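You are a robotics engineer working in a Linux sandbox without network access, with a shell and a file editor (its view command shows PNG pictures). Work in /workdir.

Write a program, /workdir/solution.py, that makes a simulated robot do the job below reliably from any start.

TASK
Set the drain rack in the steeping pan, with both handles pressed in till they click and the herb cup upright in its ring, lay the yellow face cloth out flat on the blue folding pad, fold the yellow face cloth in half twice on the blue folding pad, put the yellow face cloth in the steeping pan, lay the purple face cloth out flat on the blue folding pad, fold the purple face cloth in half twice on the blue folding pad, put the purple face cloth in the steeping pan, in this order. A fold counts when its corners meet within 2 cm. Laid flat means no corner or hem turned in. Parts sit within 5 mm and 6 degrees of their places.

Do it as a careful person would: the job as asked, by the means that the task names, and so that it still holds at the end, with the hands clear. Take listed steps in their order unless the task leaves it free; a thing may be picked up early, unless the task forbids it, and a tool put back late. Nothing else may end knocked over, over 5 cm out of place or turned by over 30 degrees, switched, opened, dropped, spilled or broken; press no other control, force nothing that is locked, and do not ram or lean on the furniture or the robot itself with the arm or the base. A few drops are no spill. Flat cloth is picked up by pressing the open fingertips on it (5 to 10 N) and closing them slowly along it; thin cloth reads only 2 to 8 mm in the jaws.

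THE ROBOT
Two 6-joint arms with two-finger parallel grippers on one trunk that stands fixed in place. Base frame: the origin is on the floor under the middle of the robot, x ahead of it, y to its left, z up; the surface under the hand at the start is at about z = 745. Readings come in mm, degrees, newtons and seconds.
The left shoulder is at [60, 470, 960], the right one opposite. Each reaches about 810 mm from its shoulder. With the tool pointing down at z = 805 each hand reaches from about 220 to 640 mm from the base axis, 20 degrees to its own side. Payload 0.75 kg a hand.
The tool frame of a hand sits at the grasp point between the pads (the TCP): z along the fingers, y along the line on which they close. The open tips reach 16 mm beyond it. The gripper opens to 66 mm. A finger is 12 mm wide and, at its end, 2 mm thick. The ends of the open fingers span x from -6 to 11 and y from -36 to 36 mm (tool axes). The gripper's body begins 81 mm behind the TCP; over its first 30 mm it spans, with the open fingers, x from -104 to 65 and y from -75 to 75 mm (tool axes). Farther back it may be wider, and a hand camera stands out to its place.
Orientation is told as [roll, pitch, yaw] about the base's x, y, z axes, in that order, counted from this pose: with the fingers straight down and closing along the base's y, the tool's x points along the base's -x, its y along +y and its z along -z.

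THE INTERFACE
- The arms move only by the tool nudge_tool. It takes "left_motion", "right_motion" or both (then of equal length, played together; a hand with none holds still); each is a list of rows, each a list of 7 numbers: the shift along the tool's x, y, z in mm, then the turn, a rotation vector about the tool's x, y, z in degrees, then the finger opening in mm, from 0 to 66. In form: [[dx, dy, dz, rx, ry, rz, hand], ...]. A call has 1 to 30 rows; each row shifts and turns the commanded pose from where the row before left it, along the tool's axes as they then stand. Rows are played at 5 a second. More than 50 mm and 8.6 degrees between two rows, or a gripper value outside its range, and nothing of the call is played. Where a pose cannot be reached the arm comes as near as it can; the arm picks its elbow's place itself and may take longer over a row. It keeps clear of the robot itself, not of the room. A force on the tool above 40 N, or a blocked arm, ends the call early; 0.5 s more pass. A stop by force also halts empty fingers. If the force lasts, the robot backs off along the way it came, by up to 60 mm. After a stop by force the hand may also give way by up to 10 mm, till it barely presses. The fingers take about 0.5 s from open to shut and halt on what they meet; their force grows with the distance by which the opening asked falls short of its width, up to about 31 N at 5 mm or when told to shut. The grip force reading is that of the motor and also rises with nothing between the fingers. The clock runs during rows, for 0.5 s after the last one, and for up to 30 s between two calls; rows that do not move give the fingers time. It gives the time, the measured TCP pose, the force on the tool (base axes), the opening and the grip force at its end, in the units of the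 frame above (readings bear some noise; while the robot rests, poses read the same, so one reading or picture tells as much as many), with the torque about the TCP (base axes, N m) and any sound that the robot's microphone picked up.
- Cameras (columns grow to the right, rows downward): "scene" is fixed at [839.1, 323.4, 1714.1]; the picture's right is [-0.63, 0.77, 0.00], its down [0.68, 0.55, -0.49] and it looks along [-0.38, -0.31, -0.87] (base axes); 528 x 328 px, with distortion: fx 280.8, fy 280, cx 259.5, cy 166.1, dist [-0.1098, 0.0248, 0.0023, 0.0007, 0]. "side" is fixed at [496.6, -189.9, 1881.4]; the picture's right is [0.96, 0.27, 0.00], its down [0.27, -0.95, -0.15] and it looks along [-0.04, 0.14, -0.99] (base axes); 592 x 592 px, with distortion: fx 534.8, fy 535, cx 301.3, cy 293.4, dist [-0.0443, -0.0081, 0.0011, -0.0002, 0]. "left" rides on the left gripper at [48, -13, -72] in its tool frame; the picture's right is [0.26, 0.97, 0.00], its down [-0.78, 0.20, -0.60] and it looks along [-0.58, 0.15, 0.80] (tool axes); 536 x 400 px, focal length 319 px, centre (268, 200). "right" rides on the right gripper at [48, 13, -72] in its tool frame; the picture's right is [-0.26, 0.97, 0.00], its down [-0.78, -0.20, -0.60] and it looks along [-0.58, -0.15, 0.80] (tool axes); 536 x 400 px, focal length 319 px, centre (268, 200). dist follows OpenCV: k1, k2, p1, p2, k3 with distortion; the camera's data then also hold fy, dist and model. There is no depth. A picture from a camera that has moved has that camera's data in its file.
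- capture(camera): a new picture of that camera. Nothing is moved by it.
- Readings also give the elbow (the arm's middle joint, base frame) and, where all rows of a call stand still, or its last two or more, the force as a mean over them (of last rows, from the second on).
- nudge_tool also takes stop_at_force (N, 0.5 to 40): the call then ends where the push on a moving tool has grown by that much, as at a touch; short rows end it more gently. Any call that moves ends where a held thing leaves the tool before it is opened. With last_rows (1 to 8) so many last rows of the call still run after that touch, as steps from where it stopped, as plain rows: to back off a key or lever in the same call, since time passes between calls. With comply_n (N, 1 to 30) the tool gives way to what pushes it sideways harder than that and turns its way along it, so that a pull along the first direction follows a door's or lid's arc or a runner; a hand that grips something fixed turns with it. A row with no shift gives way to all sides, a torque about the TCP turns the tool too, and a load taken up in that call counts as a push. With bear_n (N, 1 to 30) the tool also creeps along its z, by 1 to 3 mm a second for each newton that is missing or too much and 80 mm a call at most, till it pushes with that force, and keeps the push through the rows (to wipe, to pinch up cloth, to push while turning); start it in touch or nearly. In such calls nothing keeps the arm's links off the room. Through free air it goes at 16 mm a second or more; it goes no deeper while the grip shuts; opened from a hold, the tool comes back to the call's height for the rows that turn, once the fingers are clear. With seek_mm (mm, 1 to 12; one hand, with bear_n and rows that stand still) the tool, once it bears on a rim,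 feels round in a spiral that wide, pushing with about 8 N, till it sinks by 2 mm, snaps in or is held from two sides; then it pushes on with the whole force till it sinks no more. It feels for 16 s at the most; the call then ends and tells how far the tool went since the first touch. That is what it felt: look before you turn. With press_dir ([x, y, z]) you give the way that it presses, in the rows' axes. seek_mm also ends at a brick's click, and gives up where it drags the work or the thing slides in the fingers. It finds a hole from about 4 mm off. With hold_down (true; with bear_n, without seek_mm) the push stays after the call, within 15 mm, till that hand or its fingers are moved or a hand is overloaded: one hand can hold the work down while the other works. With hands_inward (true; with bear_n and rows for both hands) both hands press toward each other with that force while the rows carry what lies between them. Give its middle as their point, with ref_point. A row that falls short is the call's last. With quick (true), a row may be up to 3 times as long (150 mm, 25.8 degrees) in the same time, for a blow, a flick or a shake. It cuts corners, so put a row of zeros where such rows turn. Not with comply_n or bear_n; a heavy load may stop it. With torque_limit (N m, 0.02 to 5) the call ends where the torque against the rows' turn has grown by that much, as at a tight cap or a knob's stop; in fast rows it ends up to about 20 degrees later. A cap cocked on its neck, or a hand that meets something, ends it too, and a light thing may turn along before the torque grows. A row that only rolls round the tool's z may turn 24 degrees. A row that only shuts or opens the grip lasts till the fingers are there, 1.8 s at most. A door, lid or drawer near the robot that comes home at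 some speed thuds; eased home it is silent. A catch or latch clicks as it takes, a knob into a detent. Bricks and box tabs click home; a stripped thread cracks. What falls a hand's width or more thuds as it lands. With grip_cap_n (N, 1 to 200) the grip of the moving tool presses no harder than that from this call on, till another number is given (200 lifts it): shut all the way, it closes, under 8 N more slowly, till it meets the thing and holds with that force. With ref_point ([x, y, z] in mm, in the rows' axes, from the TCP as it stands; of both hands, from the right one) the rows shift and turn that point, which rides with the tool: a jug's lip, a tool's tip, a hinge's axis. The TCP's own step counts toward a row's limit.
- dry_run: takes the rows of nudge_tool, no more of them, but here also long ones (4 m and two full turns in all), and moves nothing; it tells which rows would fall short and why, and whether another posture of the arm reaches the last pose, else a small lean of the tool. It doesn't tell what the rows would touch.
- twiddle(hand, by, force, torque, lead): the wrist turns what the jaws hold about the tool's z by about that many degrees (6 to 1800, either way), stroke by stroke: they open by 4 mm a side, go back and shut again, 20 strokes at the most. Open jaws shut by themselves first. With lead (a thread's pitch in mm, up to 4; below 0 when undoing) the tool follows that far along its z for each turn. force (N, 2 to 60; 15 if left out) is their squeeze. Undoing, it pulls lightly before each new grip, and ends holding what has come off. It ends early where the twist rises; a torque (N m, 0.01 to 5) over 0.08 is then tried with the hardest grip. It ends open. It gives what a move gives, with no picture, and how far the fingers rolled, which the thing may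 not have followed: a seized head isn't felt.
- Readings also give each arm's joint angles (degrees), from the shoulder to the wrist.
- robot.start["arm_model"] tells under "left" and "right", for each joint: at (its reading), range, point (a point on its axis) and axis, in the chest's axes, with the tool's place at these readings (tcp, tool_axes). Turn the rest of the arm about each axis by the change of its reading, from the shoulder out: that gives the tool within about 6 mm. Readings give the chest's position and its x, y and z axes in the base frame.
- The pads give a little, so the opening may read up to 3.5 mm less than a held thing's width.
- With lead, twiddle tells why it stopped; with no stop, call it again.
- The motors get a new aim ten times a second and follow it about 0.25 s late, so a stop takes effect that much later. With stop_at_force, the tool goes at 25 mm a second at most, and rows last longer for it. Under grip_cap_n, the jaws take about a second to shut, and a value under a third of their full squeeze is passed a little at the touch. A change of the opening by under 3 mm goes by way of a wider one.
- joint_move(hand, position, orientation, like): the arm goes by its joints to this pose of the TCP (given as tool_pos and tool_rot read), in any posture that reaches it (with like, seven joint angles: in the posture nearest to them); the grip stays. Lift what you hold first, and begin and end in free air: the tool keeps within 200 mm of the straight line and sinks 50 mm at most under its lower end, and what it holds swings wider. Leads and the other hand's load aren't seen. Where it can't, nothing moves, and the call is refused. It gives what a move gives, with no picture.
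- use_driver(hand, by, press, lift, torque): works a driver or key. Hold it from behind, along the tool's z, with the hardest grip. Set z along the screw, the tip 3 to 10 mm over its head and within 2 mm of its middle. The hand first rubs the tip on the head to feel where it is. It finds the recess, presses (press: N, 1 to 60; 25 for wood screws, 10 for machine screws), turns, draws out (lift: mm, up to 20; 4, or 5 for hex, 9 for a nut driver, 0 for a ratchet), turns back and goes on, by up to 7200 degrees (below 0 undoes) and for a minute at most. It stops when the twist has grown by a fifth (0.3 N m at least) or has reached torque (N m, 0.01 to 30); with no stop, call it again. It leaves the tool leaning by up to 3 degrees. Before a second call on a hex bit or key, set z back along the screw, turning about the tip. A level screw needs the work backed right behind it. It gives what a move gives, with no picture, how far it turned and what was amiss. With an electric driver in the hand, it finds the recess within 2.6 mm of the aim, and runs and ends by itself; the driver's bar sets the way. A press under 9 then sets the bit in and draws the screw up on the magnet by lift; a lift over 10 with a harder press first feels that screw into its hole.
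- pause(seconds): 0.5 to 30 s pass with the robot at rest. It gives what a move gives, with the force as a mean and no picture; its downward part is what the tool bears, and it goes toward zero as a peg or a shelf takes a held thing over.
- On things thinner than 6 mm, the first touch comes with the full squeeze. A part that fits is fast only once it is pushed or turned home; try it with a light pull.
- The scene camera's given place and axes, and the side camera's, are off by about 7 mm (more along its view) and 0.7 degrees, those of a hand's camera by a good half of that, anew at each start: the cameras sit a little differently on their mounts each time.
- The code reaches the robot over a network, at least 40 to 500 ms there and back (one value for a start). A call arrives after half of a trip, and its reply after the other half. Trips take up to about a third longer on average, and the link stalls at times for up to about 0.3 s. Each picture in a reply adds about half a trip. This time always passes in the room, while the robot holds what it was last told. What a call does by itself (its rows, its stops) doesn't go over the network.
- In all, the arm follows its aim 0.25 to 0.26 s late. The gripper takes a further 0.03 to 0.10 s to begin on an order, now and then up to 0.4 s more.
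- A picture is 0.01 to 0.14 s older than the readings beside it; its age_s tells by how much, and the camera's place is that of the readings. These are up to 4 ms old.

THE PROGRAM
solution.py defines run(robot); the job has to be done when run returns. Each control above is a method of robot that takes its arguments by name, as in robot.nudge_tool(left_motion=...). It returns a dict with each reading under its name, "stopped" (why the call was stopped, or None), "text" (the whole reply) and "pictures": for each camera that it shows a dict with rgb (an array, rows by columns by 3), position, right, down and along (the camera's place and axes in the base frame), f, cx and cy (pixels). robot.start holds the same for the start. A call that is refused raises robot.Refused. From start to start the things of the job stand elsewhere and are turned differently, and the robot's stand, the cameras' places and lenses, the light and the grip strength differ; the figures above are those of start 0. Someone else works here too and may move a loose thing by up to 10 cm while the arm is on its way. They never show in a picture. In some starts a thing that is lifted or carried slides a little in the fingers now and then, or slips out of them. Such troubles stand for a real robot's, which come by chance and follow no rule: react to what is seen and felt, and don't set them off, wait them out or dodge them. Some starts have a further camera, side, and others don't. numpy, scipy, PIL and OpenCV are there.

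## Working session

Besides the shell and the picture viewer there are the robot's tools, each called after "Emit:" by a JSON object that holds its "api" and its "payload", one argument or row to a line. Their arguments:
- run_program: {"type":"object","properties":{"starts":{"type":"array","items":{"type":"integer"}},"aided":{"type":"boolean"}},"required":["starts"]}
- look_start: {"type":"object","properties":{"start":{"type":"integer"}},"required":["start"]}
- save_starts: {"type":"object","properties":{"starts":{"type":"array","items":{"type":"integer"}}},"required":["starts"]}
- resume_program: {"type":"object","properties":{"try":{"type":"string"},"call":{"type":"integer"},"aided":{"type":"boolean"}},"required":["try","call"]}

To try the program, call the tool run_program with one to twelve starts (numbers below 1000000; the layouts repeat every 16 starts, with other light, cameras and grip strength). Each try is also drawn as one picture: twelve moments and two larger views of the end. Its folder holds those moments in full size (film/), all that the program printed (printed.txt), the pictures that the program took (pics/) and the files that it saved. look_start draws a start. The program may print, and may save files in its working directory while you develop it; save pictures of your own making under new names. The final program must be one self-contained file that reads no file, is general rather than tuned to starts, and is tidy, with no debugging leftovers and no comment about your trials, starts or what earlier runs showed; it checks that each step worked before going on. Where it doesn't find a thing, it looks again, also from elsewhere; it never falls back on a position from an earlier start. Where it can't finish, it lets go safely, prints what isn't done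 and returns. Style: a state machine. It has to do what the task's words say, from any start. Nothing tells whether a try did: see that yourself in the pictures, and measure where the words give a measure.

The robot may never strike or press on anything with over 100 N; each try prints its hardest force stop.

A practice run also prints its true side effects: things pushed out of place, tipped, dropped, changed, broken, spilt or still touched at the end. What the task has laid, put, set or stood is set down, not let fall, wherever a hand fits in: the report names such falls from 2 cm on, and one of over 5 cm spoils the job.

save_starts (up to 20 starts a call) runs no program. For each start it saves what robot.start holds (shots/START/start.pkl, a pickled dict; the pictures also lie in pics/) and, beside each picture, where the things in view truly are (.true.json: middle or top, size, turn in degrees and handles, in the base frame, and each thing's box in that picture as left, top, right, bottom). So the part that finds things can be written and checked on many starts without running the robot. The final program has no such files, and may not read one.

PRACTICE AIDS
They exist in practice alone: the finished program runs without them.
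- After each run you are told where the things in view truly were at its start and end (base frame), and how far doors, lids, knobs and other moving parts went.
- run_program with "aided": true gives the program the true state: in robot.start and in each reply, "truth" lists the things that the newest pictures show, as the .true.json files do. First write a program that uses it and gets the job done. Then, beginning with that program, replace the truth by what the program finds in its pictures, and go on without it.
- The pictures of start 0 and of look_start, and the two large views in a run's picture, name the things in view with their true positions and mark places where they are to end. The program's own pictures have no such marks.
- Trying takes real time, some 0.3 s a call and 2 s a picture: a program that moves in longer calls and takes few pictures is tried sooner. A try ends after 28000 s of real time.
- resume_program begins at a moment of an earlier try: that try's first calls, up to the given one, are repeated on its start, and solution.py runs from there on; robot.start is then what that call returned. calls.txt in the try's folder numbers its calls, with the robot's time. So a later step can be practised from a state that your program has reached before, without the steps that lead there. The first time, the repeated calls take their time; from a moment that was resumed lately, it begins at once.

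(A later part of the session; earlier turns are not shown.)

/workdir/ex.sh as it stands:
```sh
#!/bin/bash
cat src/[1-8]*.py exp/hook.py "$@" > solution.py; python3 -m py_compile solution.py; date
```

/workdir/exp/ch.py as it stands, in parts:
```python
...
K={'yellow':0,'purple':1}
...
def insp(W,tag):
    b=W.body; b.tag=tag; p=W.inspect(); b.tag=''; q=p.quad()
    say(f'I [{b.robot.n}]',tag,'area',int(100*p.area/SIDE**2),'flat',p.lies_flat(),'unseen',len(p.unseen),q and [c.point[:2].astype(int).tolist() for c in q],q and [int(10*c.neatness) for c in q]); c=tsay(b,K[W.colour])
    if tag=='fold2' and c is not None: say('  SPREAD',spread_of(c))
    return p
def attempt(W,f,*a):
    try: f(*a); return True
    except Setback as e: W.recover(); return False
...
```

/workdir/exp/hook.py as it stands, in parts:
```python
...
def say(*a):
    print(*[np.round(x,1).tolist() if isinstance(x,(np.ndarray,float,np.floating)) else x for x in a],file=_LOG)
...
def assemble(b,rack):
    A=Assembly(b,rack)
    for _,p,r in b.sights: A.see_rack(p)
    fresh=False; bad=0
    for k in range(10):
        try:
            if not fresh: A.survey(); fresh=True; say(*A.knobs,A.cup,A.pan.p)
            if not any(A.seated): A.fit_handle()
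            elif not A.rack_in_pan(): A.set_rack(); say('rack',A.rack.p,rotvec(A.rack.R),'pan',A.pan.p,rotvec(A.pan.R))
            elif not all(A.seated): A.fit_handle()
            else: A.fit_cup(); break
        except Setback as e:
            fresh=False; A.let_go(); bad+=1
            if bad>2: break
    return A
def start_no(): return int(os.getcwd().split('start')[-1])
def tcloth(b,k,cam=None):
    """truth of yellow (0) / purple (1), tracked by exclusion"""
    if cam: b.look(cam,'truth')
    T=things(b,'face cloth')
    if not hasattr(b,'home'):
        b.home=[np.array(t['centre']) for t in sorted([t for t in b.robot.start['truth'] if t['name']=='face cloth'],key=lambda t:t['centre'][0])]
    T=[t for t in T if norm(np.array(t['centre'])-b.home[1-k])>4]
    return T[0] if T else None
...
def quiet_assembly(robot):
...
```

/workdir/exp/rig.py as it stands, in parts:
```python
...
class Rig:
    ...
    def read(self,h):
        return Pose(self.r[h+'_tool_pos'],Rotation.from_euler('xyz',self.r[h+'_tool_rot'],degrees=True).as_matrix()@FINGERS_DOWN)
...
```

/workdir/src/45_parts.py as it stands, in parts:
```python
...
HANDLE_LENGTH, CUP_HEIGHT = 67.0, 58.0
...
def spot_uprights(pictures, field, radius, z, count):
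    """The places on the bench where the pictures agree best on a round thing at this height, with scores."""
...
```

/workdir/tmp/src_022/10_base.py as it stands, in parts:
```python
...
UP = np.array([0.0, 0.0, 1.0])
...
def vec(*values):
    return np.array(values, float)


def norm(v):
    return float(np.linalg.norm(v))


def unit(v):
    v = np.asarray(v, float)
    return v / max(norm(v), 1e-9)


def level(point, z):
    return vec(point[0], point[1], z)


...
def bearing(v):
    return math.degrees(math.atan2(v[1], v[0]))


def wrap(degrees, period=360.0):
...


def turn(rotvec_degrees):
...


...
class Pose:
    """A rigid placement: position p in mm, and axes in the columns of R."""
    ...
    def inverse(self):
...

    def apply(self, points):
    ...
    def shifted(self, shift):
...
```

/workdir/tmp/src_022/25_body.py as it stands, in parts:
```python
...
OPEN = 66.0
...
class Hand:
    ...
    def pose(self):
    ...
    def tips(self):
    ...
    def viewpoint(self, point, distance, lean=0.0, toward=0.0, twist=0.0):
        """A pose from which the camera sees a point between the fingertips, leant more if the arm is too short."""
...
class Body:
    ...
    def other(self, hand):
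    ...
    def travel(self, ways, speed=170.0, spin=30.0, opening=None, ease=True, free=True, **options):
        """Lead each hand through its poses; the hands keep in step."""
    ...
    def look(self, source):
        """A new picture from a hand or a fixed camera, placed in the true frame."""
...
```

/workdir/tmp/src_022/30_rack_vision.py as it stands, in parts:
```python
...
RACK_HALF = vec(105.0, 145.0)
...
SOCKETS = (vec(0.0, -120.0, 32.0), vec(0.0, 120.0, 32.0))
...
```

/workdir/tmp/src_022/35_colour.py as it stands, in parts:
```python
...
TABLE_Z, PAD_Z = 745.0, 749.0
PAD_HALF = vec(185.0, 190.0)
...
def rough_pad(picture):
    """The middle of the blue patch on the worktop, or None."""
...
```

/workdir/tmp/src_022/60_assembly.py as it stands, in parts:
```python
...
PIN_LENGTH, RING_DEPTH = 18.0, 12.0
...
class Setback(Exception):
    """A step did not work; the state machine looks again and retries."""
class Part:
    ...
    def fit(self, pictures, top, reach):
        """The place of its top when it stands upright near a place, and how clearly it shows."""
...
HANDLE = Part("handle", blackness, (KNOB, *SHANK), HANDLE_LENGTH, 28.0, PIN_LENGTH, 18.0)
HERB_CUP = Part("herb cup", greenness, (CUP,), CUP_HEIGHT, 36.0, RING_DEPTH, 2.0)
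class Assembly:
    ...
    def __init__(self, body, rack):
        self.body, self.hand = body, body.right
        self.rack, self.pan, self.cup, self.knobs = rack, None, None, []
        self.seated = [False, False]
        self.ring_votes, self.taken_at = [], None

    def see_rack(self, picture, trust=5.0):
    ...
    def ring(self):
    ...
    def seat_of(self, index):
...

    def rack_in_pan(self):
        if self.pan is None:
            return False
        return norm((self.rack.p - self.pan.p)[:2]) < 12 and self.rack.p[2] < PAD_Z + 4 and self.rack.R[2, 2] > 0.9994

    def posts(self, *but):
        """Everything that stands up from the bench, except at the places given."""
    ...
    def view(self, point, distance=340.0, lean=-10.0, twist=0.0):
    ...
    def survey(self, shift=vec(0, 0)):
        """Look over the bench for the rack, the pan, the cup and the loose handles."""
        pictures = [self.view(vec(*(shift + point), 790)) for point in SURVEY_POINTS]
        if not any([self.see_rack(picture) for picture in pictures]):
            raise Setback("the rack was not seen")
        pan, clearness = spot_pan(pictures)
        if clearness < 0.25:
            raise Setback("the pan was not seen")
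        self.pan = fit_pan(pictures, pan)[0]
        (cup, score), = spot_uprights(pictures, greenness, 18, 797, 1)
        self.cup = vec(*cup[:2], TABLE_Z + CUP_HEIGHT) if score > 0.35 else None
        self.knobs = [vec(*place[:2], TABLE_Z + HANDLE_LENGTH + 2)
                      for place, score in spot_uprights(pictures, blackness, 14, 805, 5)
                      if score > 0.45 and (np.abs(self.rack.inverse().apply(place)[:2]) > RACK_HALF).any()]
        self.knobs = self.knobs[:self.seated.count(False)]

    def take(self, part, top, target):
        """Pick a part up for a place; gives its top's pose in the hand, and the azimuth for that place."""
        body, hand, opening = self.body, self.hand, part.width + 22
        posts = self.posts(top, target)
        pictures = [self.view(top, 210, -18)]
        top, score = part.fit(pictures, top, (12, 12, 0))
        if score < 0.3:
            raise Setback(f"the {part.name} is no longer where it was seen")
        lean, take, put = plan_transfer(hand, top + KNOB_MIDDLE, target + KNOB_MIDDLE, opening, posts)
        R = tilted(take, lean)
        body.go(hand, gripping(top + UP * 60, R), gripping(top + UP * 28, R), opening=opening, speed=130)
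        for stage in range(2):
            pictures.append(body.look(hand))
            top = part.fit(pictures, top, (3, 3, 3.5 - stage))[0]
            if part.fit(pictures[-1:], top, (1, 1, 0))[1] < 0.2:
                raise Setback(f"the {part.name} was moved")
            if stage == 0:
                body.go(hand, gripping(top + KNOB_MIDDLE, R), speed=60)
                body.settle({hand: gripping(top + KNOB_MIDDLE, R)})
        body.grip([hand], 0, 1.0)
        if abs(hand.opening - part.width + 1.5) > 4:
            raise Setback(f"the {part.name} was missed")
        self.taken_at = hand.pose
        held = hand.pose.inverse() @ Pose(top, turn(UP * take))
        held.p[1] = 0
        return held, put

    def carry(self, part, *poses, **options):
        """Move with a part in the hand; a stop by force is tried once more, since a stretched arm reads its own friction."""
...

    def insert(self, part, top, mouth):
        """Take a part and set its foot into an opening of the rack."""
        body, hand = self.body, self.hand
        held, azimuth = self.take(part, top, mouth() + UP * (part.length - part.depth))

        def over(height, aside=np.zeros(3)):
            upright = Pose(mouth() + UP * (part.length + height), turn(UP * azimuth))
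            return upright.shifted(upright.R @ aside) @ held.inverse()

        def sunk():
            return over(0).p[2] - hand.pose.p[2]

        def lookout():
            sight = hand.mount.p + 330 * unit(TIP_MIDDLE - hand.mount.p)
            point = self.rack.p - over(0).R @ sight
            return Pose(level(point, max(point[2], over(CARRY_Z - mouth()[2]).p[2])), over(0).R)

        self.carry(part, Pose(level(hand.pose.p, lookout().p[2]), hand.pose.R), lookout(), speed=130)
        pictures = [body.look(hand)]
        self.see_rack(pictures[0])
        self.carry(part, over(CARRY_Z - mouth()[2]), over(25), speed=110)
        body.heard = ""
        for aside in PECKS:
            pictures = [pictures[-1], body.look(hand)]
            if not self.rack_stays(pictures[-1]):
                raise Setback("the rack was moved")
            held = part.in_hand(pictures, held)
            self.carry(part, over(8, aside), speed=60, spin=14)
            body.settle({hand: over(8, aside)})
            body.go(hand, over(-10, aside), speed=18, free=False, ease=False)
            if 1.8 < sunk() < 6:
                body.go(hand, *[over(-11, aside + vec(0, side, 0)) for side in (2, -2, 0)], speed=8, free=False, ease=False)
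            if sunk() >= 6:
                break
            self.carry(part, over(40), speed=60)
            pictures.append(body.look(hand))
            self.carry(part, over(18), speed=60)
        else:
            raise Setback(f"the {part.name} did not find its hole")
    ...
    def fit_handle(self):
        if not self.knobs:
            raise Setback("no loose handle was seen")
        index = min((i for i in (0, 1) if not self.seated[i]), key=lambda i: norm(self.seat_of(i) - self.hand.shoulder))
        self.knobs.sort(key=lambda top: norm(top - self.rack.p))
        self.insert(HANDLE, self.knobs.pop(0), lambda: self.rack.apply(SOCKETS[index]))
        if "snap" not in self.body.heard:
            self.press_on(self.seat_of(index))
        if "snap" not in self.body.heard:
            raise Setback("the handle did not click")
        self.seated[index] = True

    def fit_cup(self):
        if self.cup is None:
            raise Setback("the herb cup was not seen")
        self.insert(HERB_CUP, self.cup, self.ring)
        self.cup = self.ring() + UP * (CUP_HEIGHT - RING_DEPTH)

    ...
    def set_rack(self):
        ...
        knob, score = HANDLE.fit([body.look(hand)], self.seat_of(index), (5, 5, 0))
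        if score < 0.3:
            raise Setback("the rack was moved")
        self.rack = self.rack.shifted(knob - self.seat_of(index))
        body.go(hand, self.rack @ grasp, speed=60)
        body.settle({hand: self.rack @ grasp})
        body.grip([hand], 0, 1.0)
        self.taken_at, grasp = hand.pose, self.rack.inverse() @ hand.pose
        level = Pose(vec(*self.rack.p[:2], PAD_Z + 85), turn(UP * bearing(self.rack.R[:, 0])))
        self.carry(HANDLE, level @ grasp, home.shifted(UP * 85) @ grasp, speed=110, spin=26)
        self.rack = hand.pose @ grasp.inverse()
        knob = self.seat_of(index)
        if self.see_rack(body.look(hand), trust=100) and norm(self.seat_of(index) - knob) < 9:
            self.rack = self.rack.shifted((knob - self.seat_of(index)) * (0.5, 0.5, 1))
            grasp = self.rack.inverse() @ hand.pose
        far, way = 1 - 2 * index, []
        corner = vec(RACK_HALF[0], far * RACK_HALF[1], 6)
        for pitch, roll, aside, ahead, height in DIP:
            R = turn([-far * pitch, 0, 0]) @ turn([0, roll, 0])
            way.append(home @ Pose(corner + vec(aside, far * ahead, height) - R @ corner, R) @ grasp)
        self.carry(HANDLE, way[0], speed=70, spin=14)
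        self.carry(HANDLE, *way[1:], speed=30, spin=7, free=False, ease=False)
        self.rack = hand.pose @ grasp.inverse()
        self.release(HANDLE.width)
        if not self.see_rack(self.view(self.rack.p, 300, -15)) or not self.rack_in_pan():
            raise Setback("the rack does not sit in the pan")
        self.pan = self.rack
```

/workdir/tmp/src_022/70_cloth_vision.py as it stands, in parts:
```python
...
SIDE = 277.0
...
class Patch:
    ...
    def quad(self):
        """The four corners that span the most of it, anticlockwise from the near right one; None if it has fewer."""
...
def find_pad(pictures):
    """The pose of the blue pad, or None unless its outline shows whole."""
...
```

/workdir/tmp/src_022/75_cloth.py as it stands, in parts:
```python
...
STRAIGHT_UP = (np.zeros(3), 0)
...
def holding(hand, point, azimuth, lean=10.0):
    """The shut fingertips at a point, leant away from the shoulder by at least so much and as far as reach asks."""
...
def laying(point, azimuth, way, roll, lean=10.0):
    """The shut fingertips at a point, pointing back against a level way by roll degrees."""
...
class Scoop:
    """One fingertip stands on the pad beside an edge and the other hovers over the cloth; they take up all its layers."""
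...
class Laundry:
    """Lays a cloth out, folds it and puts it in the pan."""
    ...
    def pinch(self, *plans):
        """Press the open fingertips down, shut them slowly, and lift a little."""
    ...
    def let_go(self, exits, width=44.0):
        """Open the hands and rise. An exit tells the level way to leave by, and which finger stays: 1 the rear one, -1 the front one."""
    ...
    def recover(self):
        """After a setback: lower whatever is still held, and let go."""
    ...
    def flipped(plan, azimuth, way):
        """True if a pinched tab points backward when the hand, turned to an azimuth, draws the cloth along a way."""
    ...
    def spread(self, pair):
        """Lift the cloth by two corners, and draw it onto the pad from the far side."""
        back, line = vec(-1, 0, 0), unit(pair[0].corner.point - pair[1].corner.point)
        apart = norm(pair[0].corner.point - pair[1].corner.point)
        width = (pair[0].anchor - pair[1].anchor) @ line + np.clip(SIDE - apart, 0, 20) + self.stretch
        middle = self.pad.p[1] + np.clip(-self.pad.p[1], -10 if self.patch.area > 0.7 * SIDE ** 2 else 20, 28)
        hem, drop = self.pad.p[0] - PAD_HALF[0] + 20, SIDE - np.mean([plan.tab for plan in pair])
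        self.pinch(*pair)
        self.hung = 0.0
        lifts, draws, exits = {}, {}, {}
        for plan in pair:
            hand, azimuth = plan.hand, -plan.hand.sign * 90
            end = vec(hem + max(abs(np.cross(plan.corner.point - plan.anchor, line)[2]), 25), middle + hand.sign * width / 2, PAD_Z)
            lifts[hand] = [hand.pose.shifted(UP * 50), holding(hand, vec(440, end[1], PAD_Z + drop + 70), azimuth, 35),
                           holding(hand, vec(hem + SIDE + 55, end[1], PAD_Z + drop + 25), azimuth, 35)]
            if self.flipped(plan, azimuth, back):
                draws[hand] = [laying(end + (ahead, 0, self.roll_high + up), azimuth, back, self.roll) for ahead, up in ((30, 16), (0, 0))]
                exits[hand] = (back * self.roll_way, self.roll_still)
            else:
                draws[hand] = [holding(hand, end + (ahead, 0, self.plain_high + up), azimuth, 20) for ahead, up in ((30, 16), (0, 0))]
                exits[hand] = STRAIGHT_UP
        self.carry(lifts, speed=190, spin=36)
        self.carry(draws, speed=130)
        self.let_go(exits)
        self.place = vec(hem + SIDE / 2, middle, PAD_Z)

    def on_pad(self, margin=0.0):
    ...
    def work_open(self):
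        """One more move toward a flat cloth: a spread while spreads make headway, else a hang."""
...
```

```bash
cd /workdir; python3 - <<'E'
p='src/60_assembly.py'; s=open(p).read()
def rep(a,b):
    global s
    assert s.count(a)==1,(s.count(a),a); s=s.replace(a,b)
rep("""        self.seated = [False, False]
        self.ring_votes, self.taken_at = [], None
""","""        self.seated, self.in_pan = [False, False], False
        self.ring_votes, self.decoys, self.taken_at = [], [], None
""")
rep("""    def rack_in_pan(self):
        if self.pan is None:
            return False
        return""","""    def sits_in_pan(self):
        return""")
rep("""        self.knobs = [vec(*place[:2], TABLE_Z + HANDLE_LENGTH + 2)
                      for place, score in spot_uprights(pictures, blackness, 14, 805, 5)
                      if score > 0.45 and (np.abs(self.rack.inverse().apply(place)[:2]) > RACK_HALF).any()]
""","""        self.knobs = [level(place, TABLE_Z + HANDLE_LENGTH + 2) for place, score in spot_uprights(pictures, blackness, 14, 805, 8)
                      if score > 0.5 and (np.abs(self.rack.inverse().apply(place)[:2]) > RACK_HALF).any()
                      and all(norm((place - decoy)[:2]) > 10 for decoy in self.decoys[-3:])]
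""")
rep("""        top, score = part.fit(pictures, top, (12, 12, 0))
        if score < 0.3:
""","""        rough, (top, score) = top, part.fit(pictures, top, (12, 12, 0))
        if score < 0.25:
            self.decoys.append(rough)
""")
rep('''    def insert(self, part, top, mouth):
        """Take a part and set its foot into an opening of the rack."""
        body, hand = self.body, self.hand
        held, azimuth = self.take(part, top, mouth() + UP * (part.length - part.depth))
''','''    def insert(self, part, held, azimuth, mouth):
        """Set the foot of the part in the hand into an opening of the rack."""
        body, hand = self.body, self.hand
''')
rep("""        self.insert(HANDLE, self.knobs.pop(0), lambda: self.rack.apply(SOCKETS[index]))
""","""        self.seat_handle(index, *self.take(HANDLE, self.knobs.pop(0), self.seat_of(index)))

    def seat_handle(self, index, held, azimuth):
        self.insert(HANDLE, held, azimuth, lambda: self.rack.apply(SOCKETS[index]))
""")
rep("""        self.insert(HERB_CUP, self.cup, self.ring)
""","""        self.insert(HERB_CUP, *self.take(HERB_CUP, self.cup, self.ring() + UP * (CUP_HEIGHT - RING_DEPTH)), self.ring)
""")
rep("""        level = Pose(vec(*self.rack.p[:2], PAD_Z + 85), turn(UP * bearing(self.rack.R[:, 0])))
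        self.carry(HANDLE, level @ grasp, home.shifted(UP * 85) @ grasp, speed=110, spin=26)
""","""        body.heard = ""
        self.carry(HANDLE, hand.pose.shifted(UP * 25), speed=30, ease=False)
        if "pop" not in body.heard:
            raised = Pose(level(self.rack.p, PAD_Z + 85), turn(UP * bearing(self.rack.R[:, 0])))
            self.carry(HANDLE, raised @ grasp, home.shifted(UP * 85) @ grasp, speed=90, spin=22)
        if "pop" in body.heard:
            self.seated[index], azimuth = False, bearing(np.cross(self.taken_at.R[:, 1], UP))
            self.seat_handle(index, self.taken_at.inverse() @ Pose(self.seat_of(index), turn(UP * azimuth)), azimuth)
            raise Setback("the handle came out of the rack and was pressed in again")
""")
rep("""        if not self.see_rack(self.view(self.rack.p, 300, -15)) or not self.rack_in_pan():
            raise Setback("the rack does not sit in the pan")
        self.pan = self.rack
""","""        if not self.see_rack(self.view(self.rack.p, 300, -15)) or not self.sits_in_pan():
            raise Setback("the rack does not sit in the pan")
        self.pan, self.in_pan = self.rack, True
""")
open(p,'w').write(s)
p='exp/hook.py'; s=open(p).read()
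rep("A.rack_in_pan()","A.in_pan")
open(p,'w').write(s)
E
grep -n "def spread" -A26 tmp/75_cloth_021.py; grep -n "def let_go" -A16 tmp/75_cloth_021.py; grep -n "def fold_once" -A36 tmp/75_cloth_021.py; grep -h "  P . scoop" runs/022_start*/dev.log | awk '{print $2,$NF}' | sort | uniq -c | awk '{printf "%s%s:%s ",$2,$3,$1}'
```

```text
262:    def spread(self, pair):
263-        """Lift the cloth by two corners, and draw it onto the pad from the far side."""
264-        hands = self.body.hands
265-        width = norm(pair[0].spot - pair[1].spot) + self.stretch
266-        inset = np.mean([plan.tab for plan in pair])
267-        middle = self.pad.p[1] + np.clip(-self.pad.p[1], -10 if self.patch.area > 0.7 * SIDE ** 2 else 20, 28)
268-        near = self.pad.p[0] - PAD_HALF[0] + 28 + inset
269-        flipped = [self.flipped(plan, -plan.hand.sign * 90, vec(-1, 0, 0)) for plan in pair]
270-        self.pinch(*pair)
271-        self.hung = 0.0
272-
273-        def both(x, heights, lean):
274-            return [holding(hand, vec(x, middle + hand.sign * width / 2, PAD_Z + height), -hand.sign * 90, lean)
275-                    for hand, height in zip(hands, np.broadcast_to(heights, 2))]
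276-
277-        drop, low = SIDE - inset, np.where(flipped, self.flip_high, self.plain_high)
278-        self.carry(dict(zip(hands, zip([hand.pose.shifted(UP * 50) for hand in hands],
279-                                       both(440, drop + 70, 35), both(near + drop + 55, drop + 25, 35)))), speed=190, spin=36)
280-        self.carry(dict(zip(hands, zip(both(near + 30, low + 16, 20), both(near, low, 20)))), speed=130)
281-        self.let_go({hand: vec(-self.comb * each, 0, 0) for hand, each in zip(hands, flipped)})
282-        self.place = vec(near - inset + SIDE / 2, middle, PAD_Z)
283-
284-    def on_pad(self, margin=0.0):
285-        return np.all(np.abs(self.pad.inverse().apply(self.patch.rim)[:, :2]) < PAD_HALF - margin)
286-
287-    def work_open(self):
288-        """One more move toward a flat cloth: a spread while spreads make headway, else a hang."""
180:    def let_go(self, combs, width=44.0):
181-        """Open the hands and rise. A hand with a comb keeps its rear finger still, then strokes the tab out with it."""
182-        rows, widths = {}, np.linspace(0, width, 5)[1:]
183-        for hand, comb in combs.items():
184-            closing = hand.pose.R[:, 1] * np.sign(hand.pose.R[:, 1] @ comb)
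185-            poses = [hand.pose.shifted(closing * max(each - hand.opening, 0) / 2 + UP * 0.2 * step) for step, each in enumerate(widths)]
186-            poses += [poses[-1].shifted(comb * share + UP * rise) for share, rise in ((0.5, 4), (1, 12), (1.2, 35), (1.2, 65), (1.2, 95))]
187-            commands = hand.commands([hand.within_reach(pose) for pose in poses], False)
188-            rows[hand] = [hand.row_to(command, each) for command, each in zip(commands, [*widths, *[width] * 5])]
189-        if self.body.play(rows):
190-            self.body.grip(combs, width, 0.4)
191-            self.body.travel({hand: [hand.pose.shifted(UP * 90)] for hand in combs}, speed=130, ease=False)
192-
193-    def recover(self):
194-        """After a setback: lower whatever is still held, and let go."""
195-        held = {hand: level(hand.tips, PAD_Z + 25) for hand in self.body.hands if holds(hand)}
196-        ways = {hand: [holding(hand, point, bearing(point - hand.shoulder))] for hand, point in held.items() if hand.tips[2] > point[2] + 15}
318:    def fold_once(self):
319-        """Lay the far hem on the near one, a little toward the right: the second fold pushes it back."""
320-        near_right, far_right, far_left, near_left = self.patch.quad()
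321-        pair = self.pinch_pair(far_left, far_right)
322-        if pair is None:
323-            raise Setback("the far corners are out of reach")
324-        self.pinch(*pair)
325-        shift = (near_left.point + near_right.point - far_left.point - far_right.point) / 2
326-        targets, across = [], unit(near_left.point - near_right.point)
327-        for plan, near in zip(pair, (near_left, near_right)):
328-            along = unit(shift)
329-            way = (near.point - plan.corner.point) @ along - 2 * plan.tab + self.beyond[0]
330-            targets.append(level(self.shut_at[plan.hand] + way * along + (self.aside + plan.hand.sign * self.taut / 2) * across, PAD_Z + self.drop_high[0]))
331-        toward = bearing(-across)
332-        self.swing_over(pair, targets, [toward + np.clip(wrap(toward + turned - plan.azimuth), -15, 15) + turned for plan, turned in zip(pair, (0, 180))])
333-        self.place = np.mean([corner.point for corner in (near_left, near_right)] + [self.patch.middle], 0)
334-
335-    def edge_point(self, a, b, share):
336-        """The point of the outline at a share of the way from one corner to the next, and the way inward from there."""
337-        along = unit(b.point - a.point)
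338-        inward, point = np.cross(UP, along), a.point + share * (b.point - a.point)
339-        offsets = self.patch.rim - point
340-        beside = (np.abs(offsets @ along) < 8) & (np.abs(offsets @ inward) < 40)
341-        return point + inward * (offsets[beside] @ inward).min(initial=20), inward
342-
343-    end_span, end_roll, end_gap, end_share, end_tab = 60.0, 20.0, 6.0, 0.5, 38.0
344-
345-    def fold_twice(self):
346-        """Lay the left end of the strip on the right one."""
347-        near_right, far_right, far_left, near_left = self.patch.quad()
348-        point, inward = self.edge_point(far_left, near_left, 1 - self.end_share)
349-        goal, back = self.edge_point(near_right, far_right, self.end_share)
350-        plan = Scoop(self.body.left, point, inward, self.end_span, self.end_roll, self.end_gap)
351-        self.pinch(plan)
352-        along = unit(goal - point)
353-        beside = (self.shut_at[plan.hand] - point) @ np.cross(along, UP) * np.cross(along, UP)
354-        target = level(goal + beside - along * (self.end_tab - self.beyond[1]), PAD_Z + self.drop_high[1])
l0.0:4 l10.7:1 l2.5:1 l2.7:3 l2.8:1 l3.7:1 l3.9:1 l4.1:1 l4.2:1 l4.5:1 l5.0:1 l6.3:2 l6.4:3 l6.5:3 l6.6:2 l6.8:2 l6.9:1 l7.0:2 l7.3:1 l7.4:1 l7.5:3 l7.8:2 l7.9:1 l8.0:1 l8.4:1 l8.8:1 r10.6:1 r11.4:1 r12.7:1 r12.8:1 r13.2:1 r4.1:1 r4.3:1 r7.3:1 r7.4:1 r7.9:2 r8.1:1 r8.3:1 r8.4:3 r9.9:2 
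```

```bash
cd /workdir; python3 - <<'E'
p='src/75_cloth.py'; s=open(p).read()
def rep(a,b):
    global s
    assert s.count(a)==1,(s.count(a),a); s=s.replace(a,b)
rep("""            if self.flipped(plan, azimuth, back):
                draws[hand] = [laying(end + (ahead, 0, self.roll_high + up), azimuth, back, self.roll) for ahead, up in ((30, 16), (0, 0))]
                exits[hand] = (back * self.roll_way, self.roll_still)
            else:
                draws[hand] = [holding(hand, end + (ahead, 0, self.plain_high + up), azimuth, 20) for ahead, up in ((30, 16), (0, 0))]
                exits[hand] = STRAIGHT_UP
""","""            flipped = self.flipped(plan, azimuth, back)
            draws[hand] = [holding(hand, end + (ahead, 0, (14 if flipped else self.plain_high) + up), azimuth, 20) for ahead, up in ((30, 16), (0, 0))]
            exits[hand] = (back * self.comb, 1) if flipped else STRAIGHT_UP
""")
open(p,'w').write(s)
E
cat > exp/c6.py <<'E'
V=dict(A=('across',44,8,4,6),B=('across',34,6,5,6),C=('across',60,6,20,3.5),D=('across',46,6,13,5),E=('bisect',52,6,4,6),F=('bisect',58,5,16,4),G=('along',44,8,4,6),H=('across',54,17,4,6))
def test_spread(W,name,high,inset):
    b=W.body; kind,span,gap,roll,press=V[name]; q=W.patch.quad(); plans=[]
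    for hand,c,other,near in((b.left,q[2],q[1],q[3]),(b.right,q[1],q[2],q[0])):
        u,n=unit(other.point-c.point),unit(near.point-c.point)
        point,inward={'across':(c.point+inset*u,n),'bisect':(c.point,unit(u+n)),'along':(c.point+inset*n,u)}[kind]
        p=Scoop(hand,point,inward,span,roll,gap); p.press=press; p.corner_=c; p.u,p.n=u,n; plans.append(p)
        if p.cost>150: say('unreachable'); return W.work_open()
    say('TEST',name,high,inset)
    c0=tcloth(b,K[W.colour]); c0=np.array(c0['own_corners']); ix=[int(np.argmin(np.linalg.norm(c0-p.corner_.point,axis=1))) for p in plans]
    try: W.pinch(*plans)
    finally:
        b.look(b.left,'pinched'); c1=np.array(tcloth(b,K[W.colour])['own_corners'])
        for p,i in zip(plans,ix):
            d=c1[i]-p.hand.tips; nn=[j for j in range(4) if j not in ix]
            say('  G',name,p.hand.side[0],'jaw',p.hand.opening,'corner',vec(-d@p.n,-d@p.u,d[2]),'vis',vec(-(c0[i]-p.corner_.point)@p.n,-(c0[i]-p.corner_.point)@p.u),'off',vec(-W.pressed[p.hand][0]@p.n,-W.pressed[p.hand][0]@p.u,W.pressed[p.hand][0][2]),'slide',float(-(c1-c0)[nn].mean(0)@p.n),'lean',p.lean)
    back=vec(-1,0,0); width=norm(W.shut_at[b.left]-W.shut_at[b.right])+3
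    middle=W.pad.p[1]+np.clip(-W.pad.p[1],-10,28); hem=W.pad.p[0]-PAD_HALF[0]+28; tab=12 if kind=='along' else 22; drop=SIDE-tab; lifts,draws={}, {}
    for p in plans:
        h=p.hand; end=vec(hem+tab,middle+h.sign*width/2,PAD_Z)
        az={'across':(-90,-90,-90),'bisect':(-70,-110,-125),'along':(-10,-10,-10)}[kind]
        lifts[h]=[h.pose.shifted(UP*50),holding(h,vec(440,end[1],PAD_Z+drop+70),h.sign*az[0],35),holding(h,vec(hem+SIDE+55,end[1],PAD_Z+drop+25),h.sign*az[1],35)]
        draws[h]=[holding(h,end+(a,0,high+u),h.sign*az[2],20) for a,u in((30,16),(0,0))]
    W.carry(lifts,speed=190,spin=36); W.carry(draws,speed=130)
    b.look(b.left,'held'); c1=np.array(tcloth(b,K[W.colour])['own_corners']); tips={h:h.tips for h in b.hands}
    W.let_go({h:STRAIGHT_UP for h in b.hands},58); W.place=vec(hem+SIDE/2,middle,PAD_Z)
    b.look('scene','after'); t=tcloth(b,K[W.colour]); c2=np.array(t['own_corners']); nn=[j for j in range(4) if j not in ix]
    for p,i in zip(plans,ix):
        f=vec(-1,p.hand.sign,1); far=min(nn,key=lambda j:abs(c2[j][1]-c2[i][1]))
        say('  L',name,p.hand.side[0],high,inset,'held',(c1[i]-tips[p.hand])*f,'land',(c2[i]-tips[p.hand])*f+(0,0,tips[p.hand][2]-752),'side',norm(c2[far]-c2[i]),'hem',norm(c2[ix[0]]-c2[ix[1]]),'open',t['lies_open'])
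def run(robot):
    try:
        b,A=quiet_assembly(robot); b.tag=''
        rough=rough_pad(b.look('scene'))
        b.travel({h:[h.viewpoint(rough,520,12)] for h in b.hands},speed=220,spin=38,opening=OPEN)
        pad=find_pad([b.look(h) for h in b.hands]); say('pad',pad and pad.p); pad=pad or Pose(rough,np.eye(3))
        W=Laundry(b,pad,'yellow',A.rack,A.posts()); k=start_no()*3; say('== cloth yellow')
        while time.time()-b.robot.t0<1650:
            try:
                p=insp(W,'open'); q=p.quad()
                if q and p.area>0.88*SIDE**2 and min(q[1].neatness,q[2].neatness)>0.45 and norm(q[1].point-q[2].point)>0.93*SIDE and abs(wrap(bearing(q[2].point-q[1].point)-90))<20 and W.on_pad(-3):
                    k+=1; W.misses=0; attempt(W,test_spread,W,'ABCDEFGH'[k%8],(12,20)[np.random.randint(2)],(10,18)[np.random.randint(2)]); W.misses=0
                else: attempt(W,W.work_open)
            except Setback as e: say('SB',e); W.recover()
    except Exception: say(traceback.format_exc()[-700:])
E
./ex.sh exp/ch.py exp/c6.py; cat fake.py | head -40; cat tmp/f2.py
```

```text
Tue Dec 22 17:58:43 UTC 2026
from dv import *
import pickle
class Fake:
    """kinematic stand-in: perfect arms, a scripted flat polygon for the cloth"""
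    class Refused(Exception): pass
    def __init__(s,pad,colour='yellow'):
        s.start=pickle.load(open('/workdir/shots/0/start.pkl','rb')); s.pad=vec(*pad,PAD_Z); s.colour=colour; s.poly=None; s.t=0; s.n=0
        s.T={h:tool(s.start,h) for h in('left','right')}; s.o={h:66. for h in s.T}
        s.mount={h:s.T[h].inverse()@Picture(s.start['pictures'][h]).pose for h in s.T}; s.body=None; s.stat={}; s.posts=[]
    def reply(s):
        r={'stopped':None,'text':'','clock':s.t}
        for h,T in s.T.items():
            r[h+'_tool_pos']=T.p.tolist(); r[h+'_tool_rot']=Rotation.from_matrix(T.R@FINGERS_DOWN).as_euler('xyz',degrees=True).tolist(); r[h+'_opening']=max(s.o[h],3); r[h+'_ft_force']=[0,0,0]; r[h+'_finger_force']=0
        return r
    def note(s,k,v): 
        if v<s.stat.get(k,(1e9,))[0]: s.stat[k]=(round(v),s.n)
    def nudge_tool(s,**kw):
        s.n+=1; rows={h:kw[h+'_motion'] for h in s.T if h+'_motion' in kw}; n={len(r) for r in rows.values()}; assert len(n)==1 and max(n)<=30,n
        for i in range(max(n)):
            for h,r in rows.items():
                assert np.isfinite(r[i]).all() and 0<=r[i][6]<=66
                s.T[h]=s.T[h]@Pose(r[i][:3],turn(r[i][3:6])); s.o[h]=r[i][6]
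            H={hand:s.T[hand.side] for hand in s.body.hands}
            for hand in H: hand.opening=s.o[hand.side]
            s.note('gap',s.body.gap(H))
            for hand,T in H.items():
                s.note('margin',hand.margin(T)); s.note('clear',clearance(T.shifted(UP*24),s.o[hand.side],[(x,y,z+24,r) for x,y,z,r in s.posts]))
        s.t+=0.2*max(n)+0.8; return s.reply()
    def joint_move(s,hand,position,orientation,**k):
        s.T[hand]=Pose(position,Rotation.from_euler('xyz',orientation,degrees=True).as_matrix()@FINGERS_DOWN); return s.reply()
    def capture(s,camera):
        d=dict(s.start['pictures'][camera]); s.t+=0.4
        if camera in s.T:
            P=s.T[camera]@s.mount[camera]; d.update(position=P.p,right=P.R[:,0],down=P.R[:,1],along=P.R[:,2])
        p=Picture(d); im=np.full(p.rgb.shape,110,np.uint8)
        def fill(poly,c):
            poly=np.array(poly,float); poly=np.vstack([np.linspace(a,b,12) for a,b in zip(poly,np.roll(poly,-1,0))])
            cv2.fillPoly(im,[(np.clip(p.project(np.column_stack([poly,np.full(len(poly),751)])),-4000,4000)*8).astype(np.int32)],c,shift=3)
        fill([s.pad[:2]+PAD_HALF*k for k in((1,1),(1,-1),(-1,-1),(-1,1))],(50,90,120))
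        if s.poly is not None: fill(s.poly,(170,135,15) if s.colour=='yellow' else (100,55,115))
from fake import *
exec(open('/workdir/exp/c5.py').read().split('def do_cloth')[0])
ofc=Laundry.find_corners
def fc(self,g):
    r=ofc(self,[x+(9,0,0) for x in g]); self.desc=str([x[:2].round().tolist() for x in r]); return r
Laundry.find_corners=fc
for pad in((495,5),(445,55),(445,-95)):
  for v in(0,2):
    f,b,W=setup(pad); px,py=pad; my=py+np.clip(-py,-10,28); nx=px-163; W.__dict__.update(F1[v]); W.__dict__.update(F2[v])
    def do(name,poly,fn):
        f.poly=poly; W.place=vec(*np.mean(poly,0),749); W.desc=''; n=f.n
        try: W.inspect(); t1=f.t; f.stat={}; fn()
        except Setback as e: print('SETBACK',e)
        print(pad,v,name,f'{f.t-t1:.0f}s',W.desc,{k:(v[0],v[1]-n) for k,v in f.stat.items()})
    do('square',rect(nx+137,my,275,275,5),W.work_open)
    do('fold1',rect(nx+137,my,275,275,0),W.fold_once)
    do('fold2',rect(nx+69,my,137,275,0),W.fold_twice)
```

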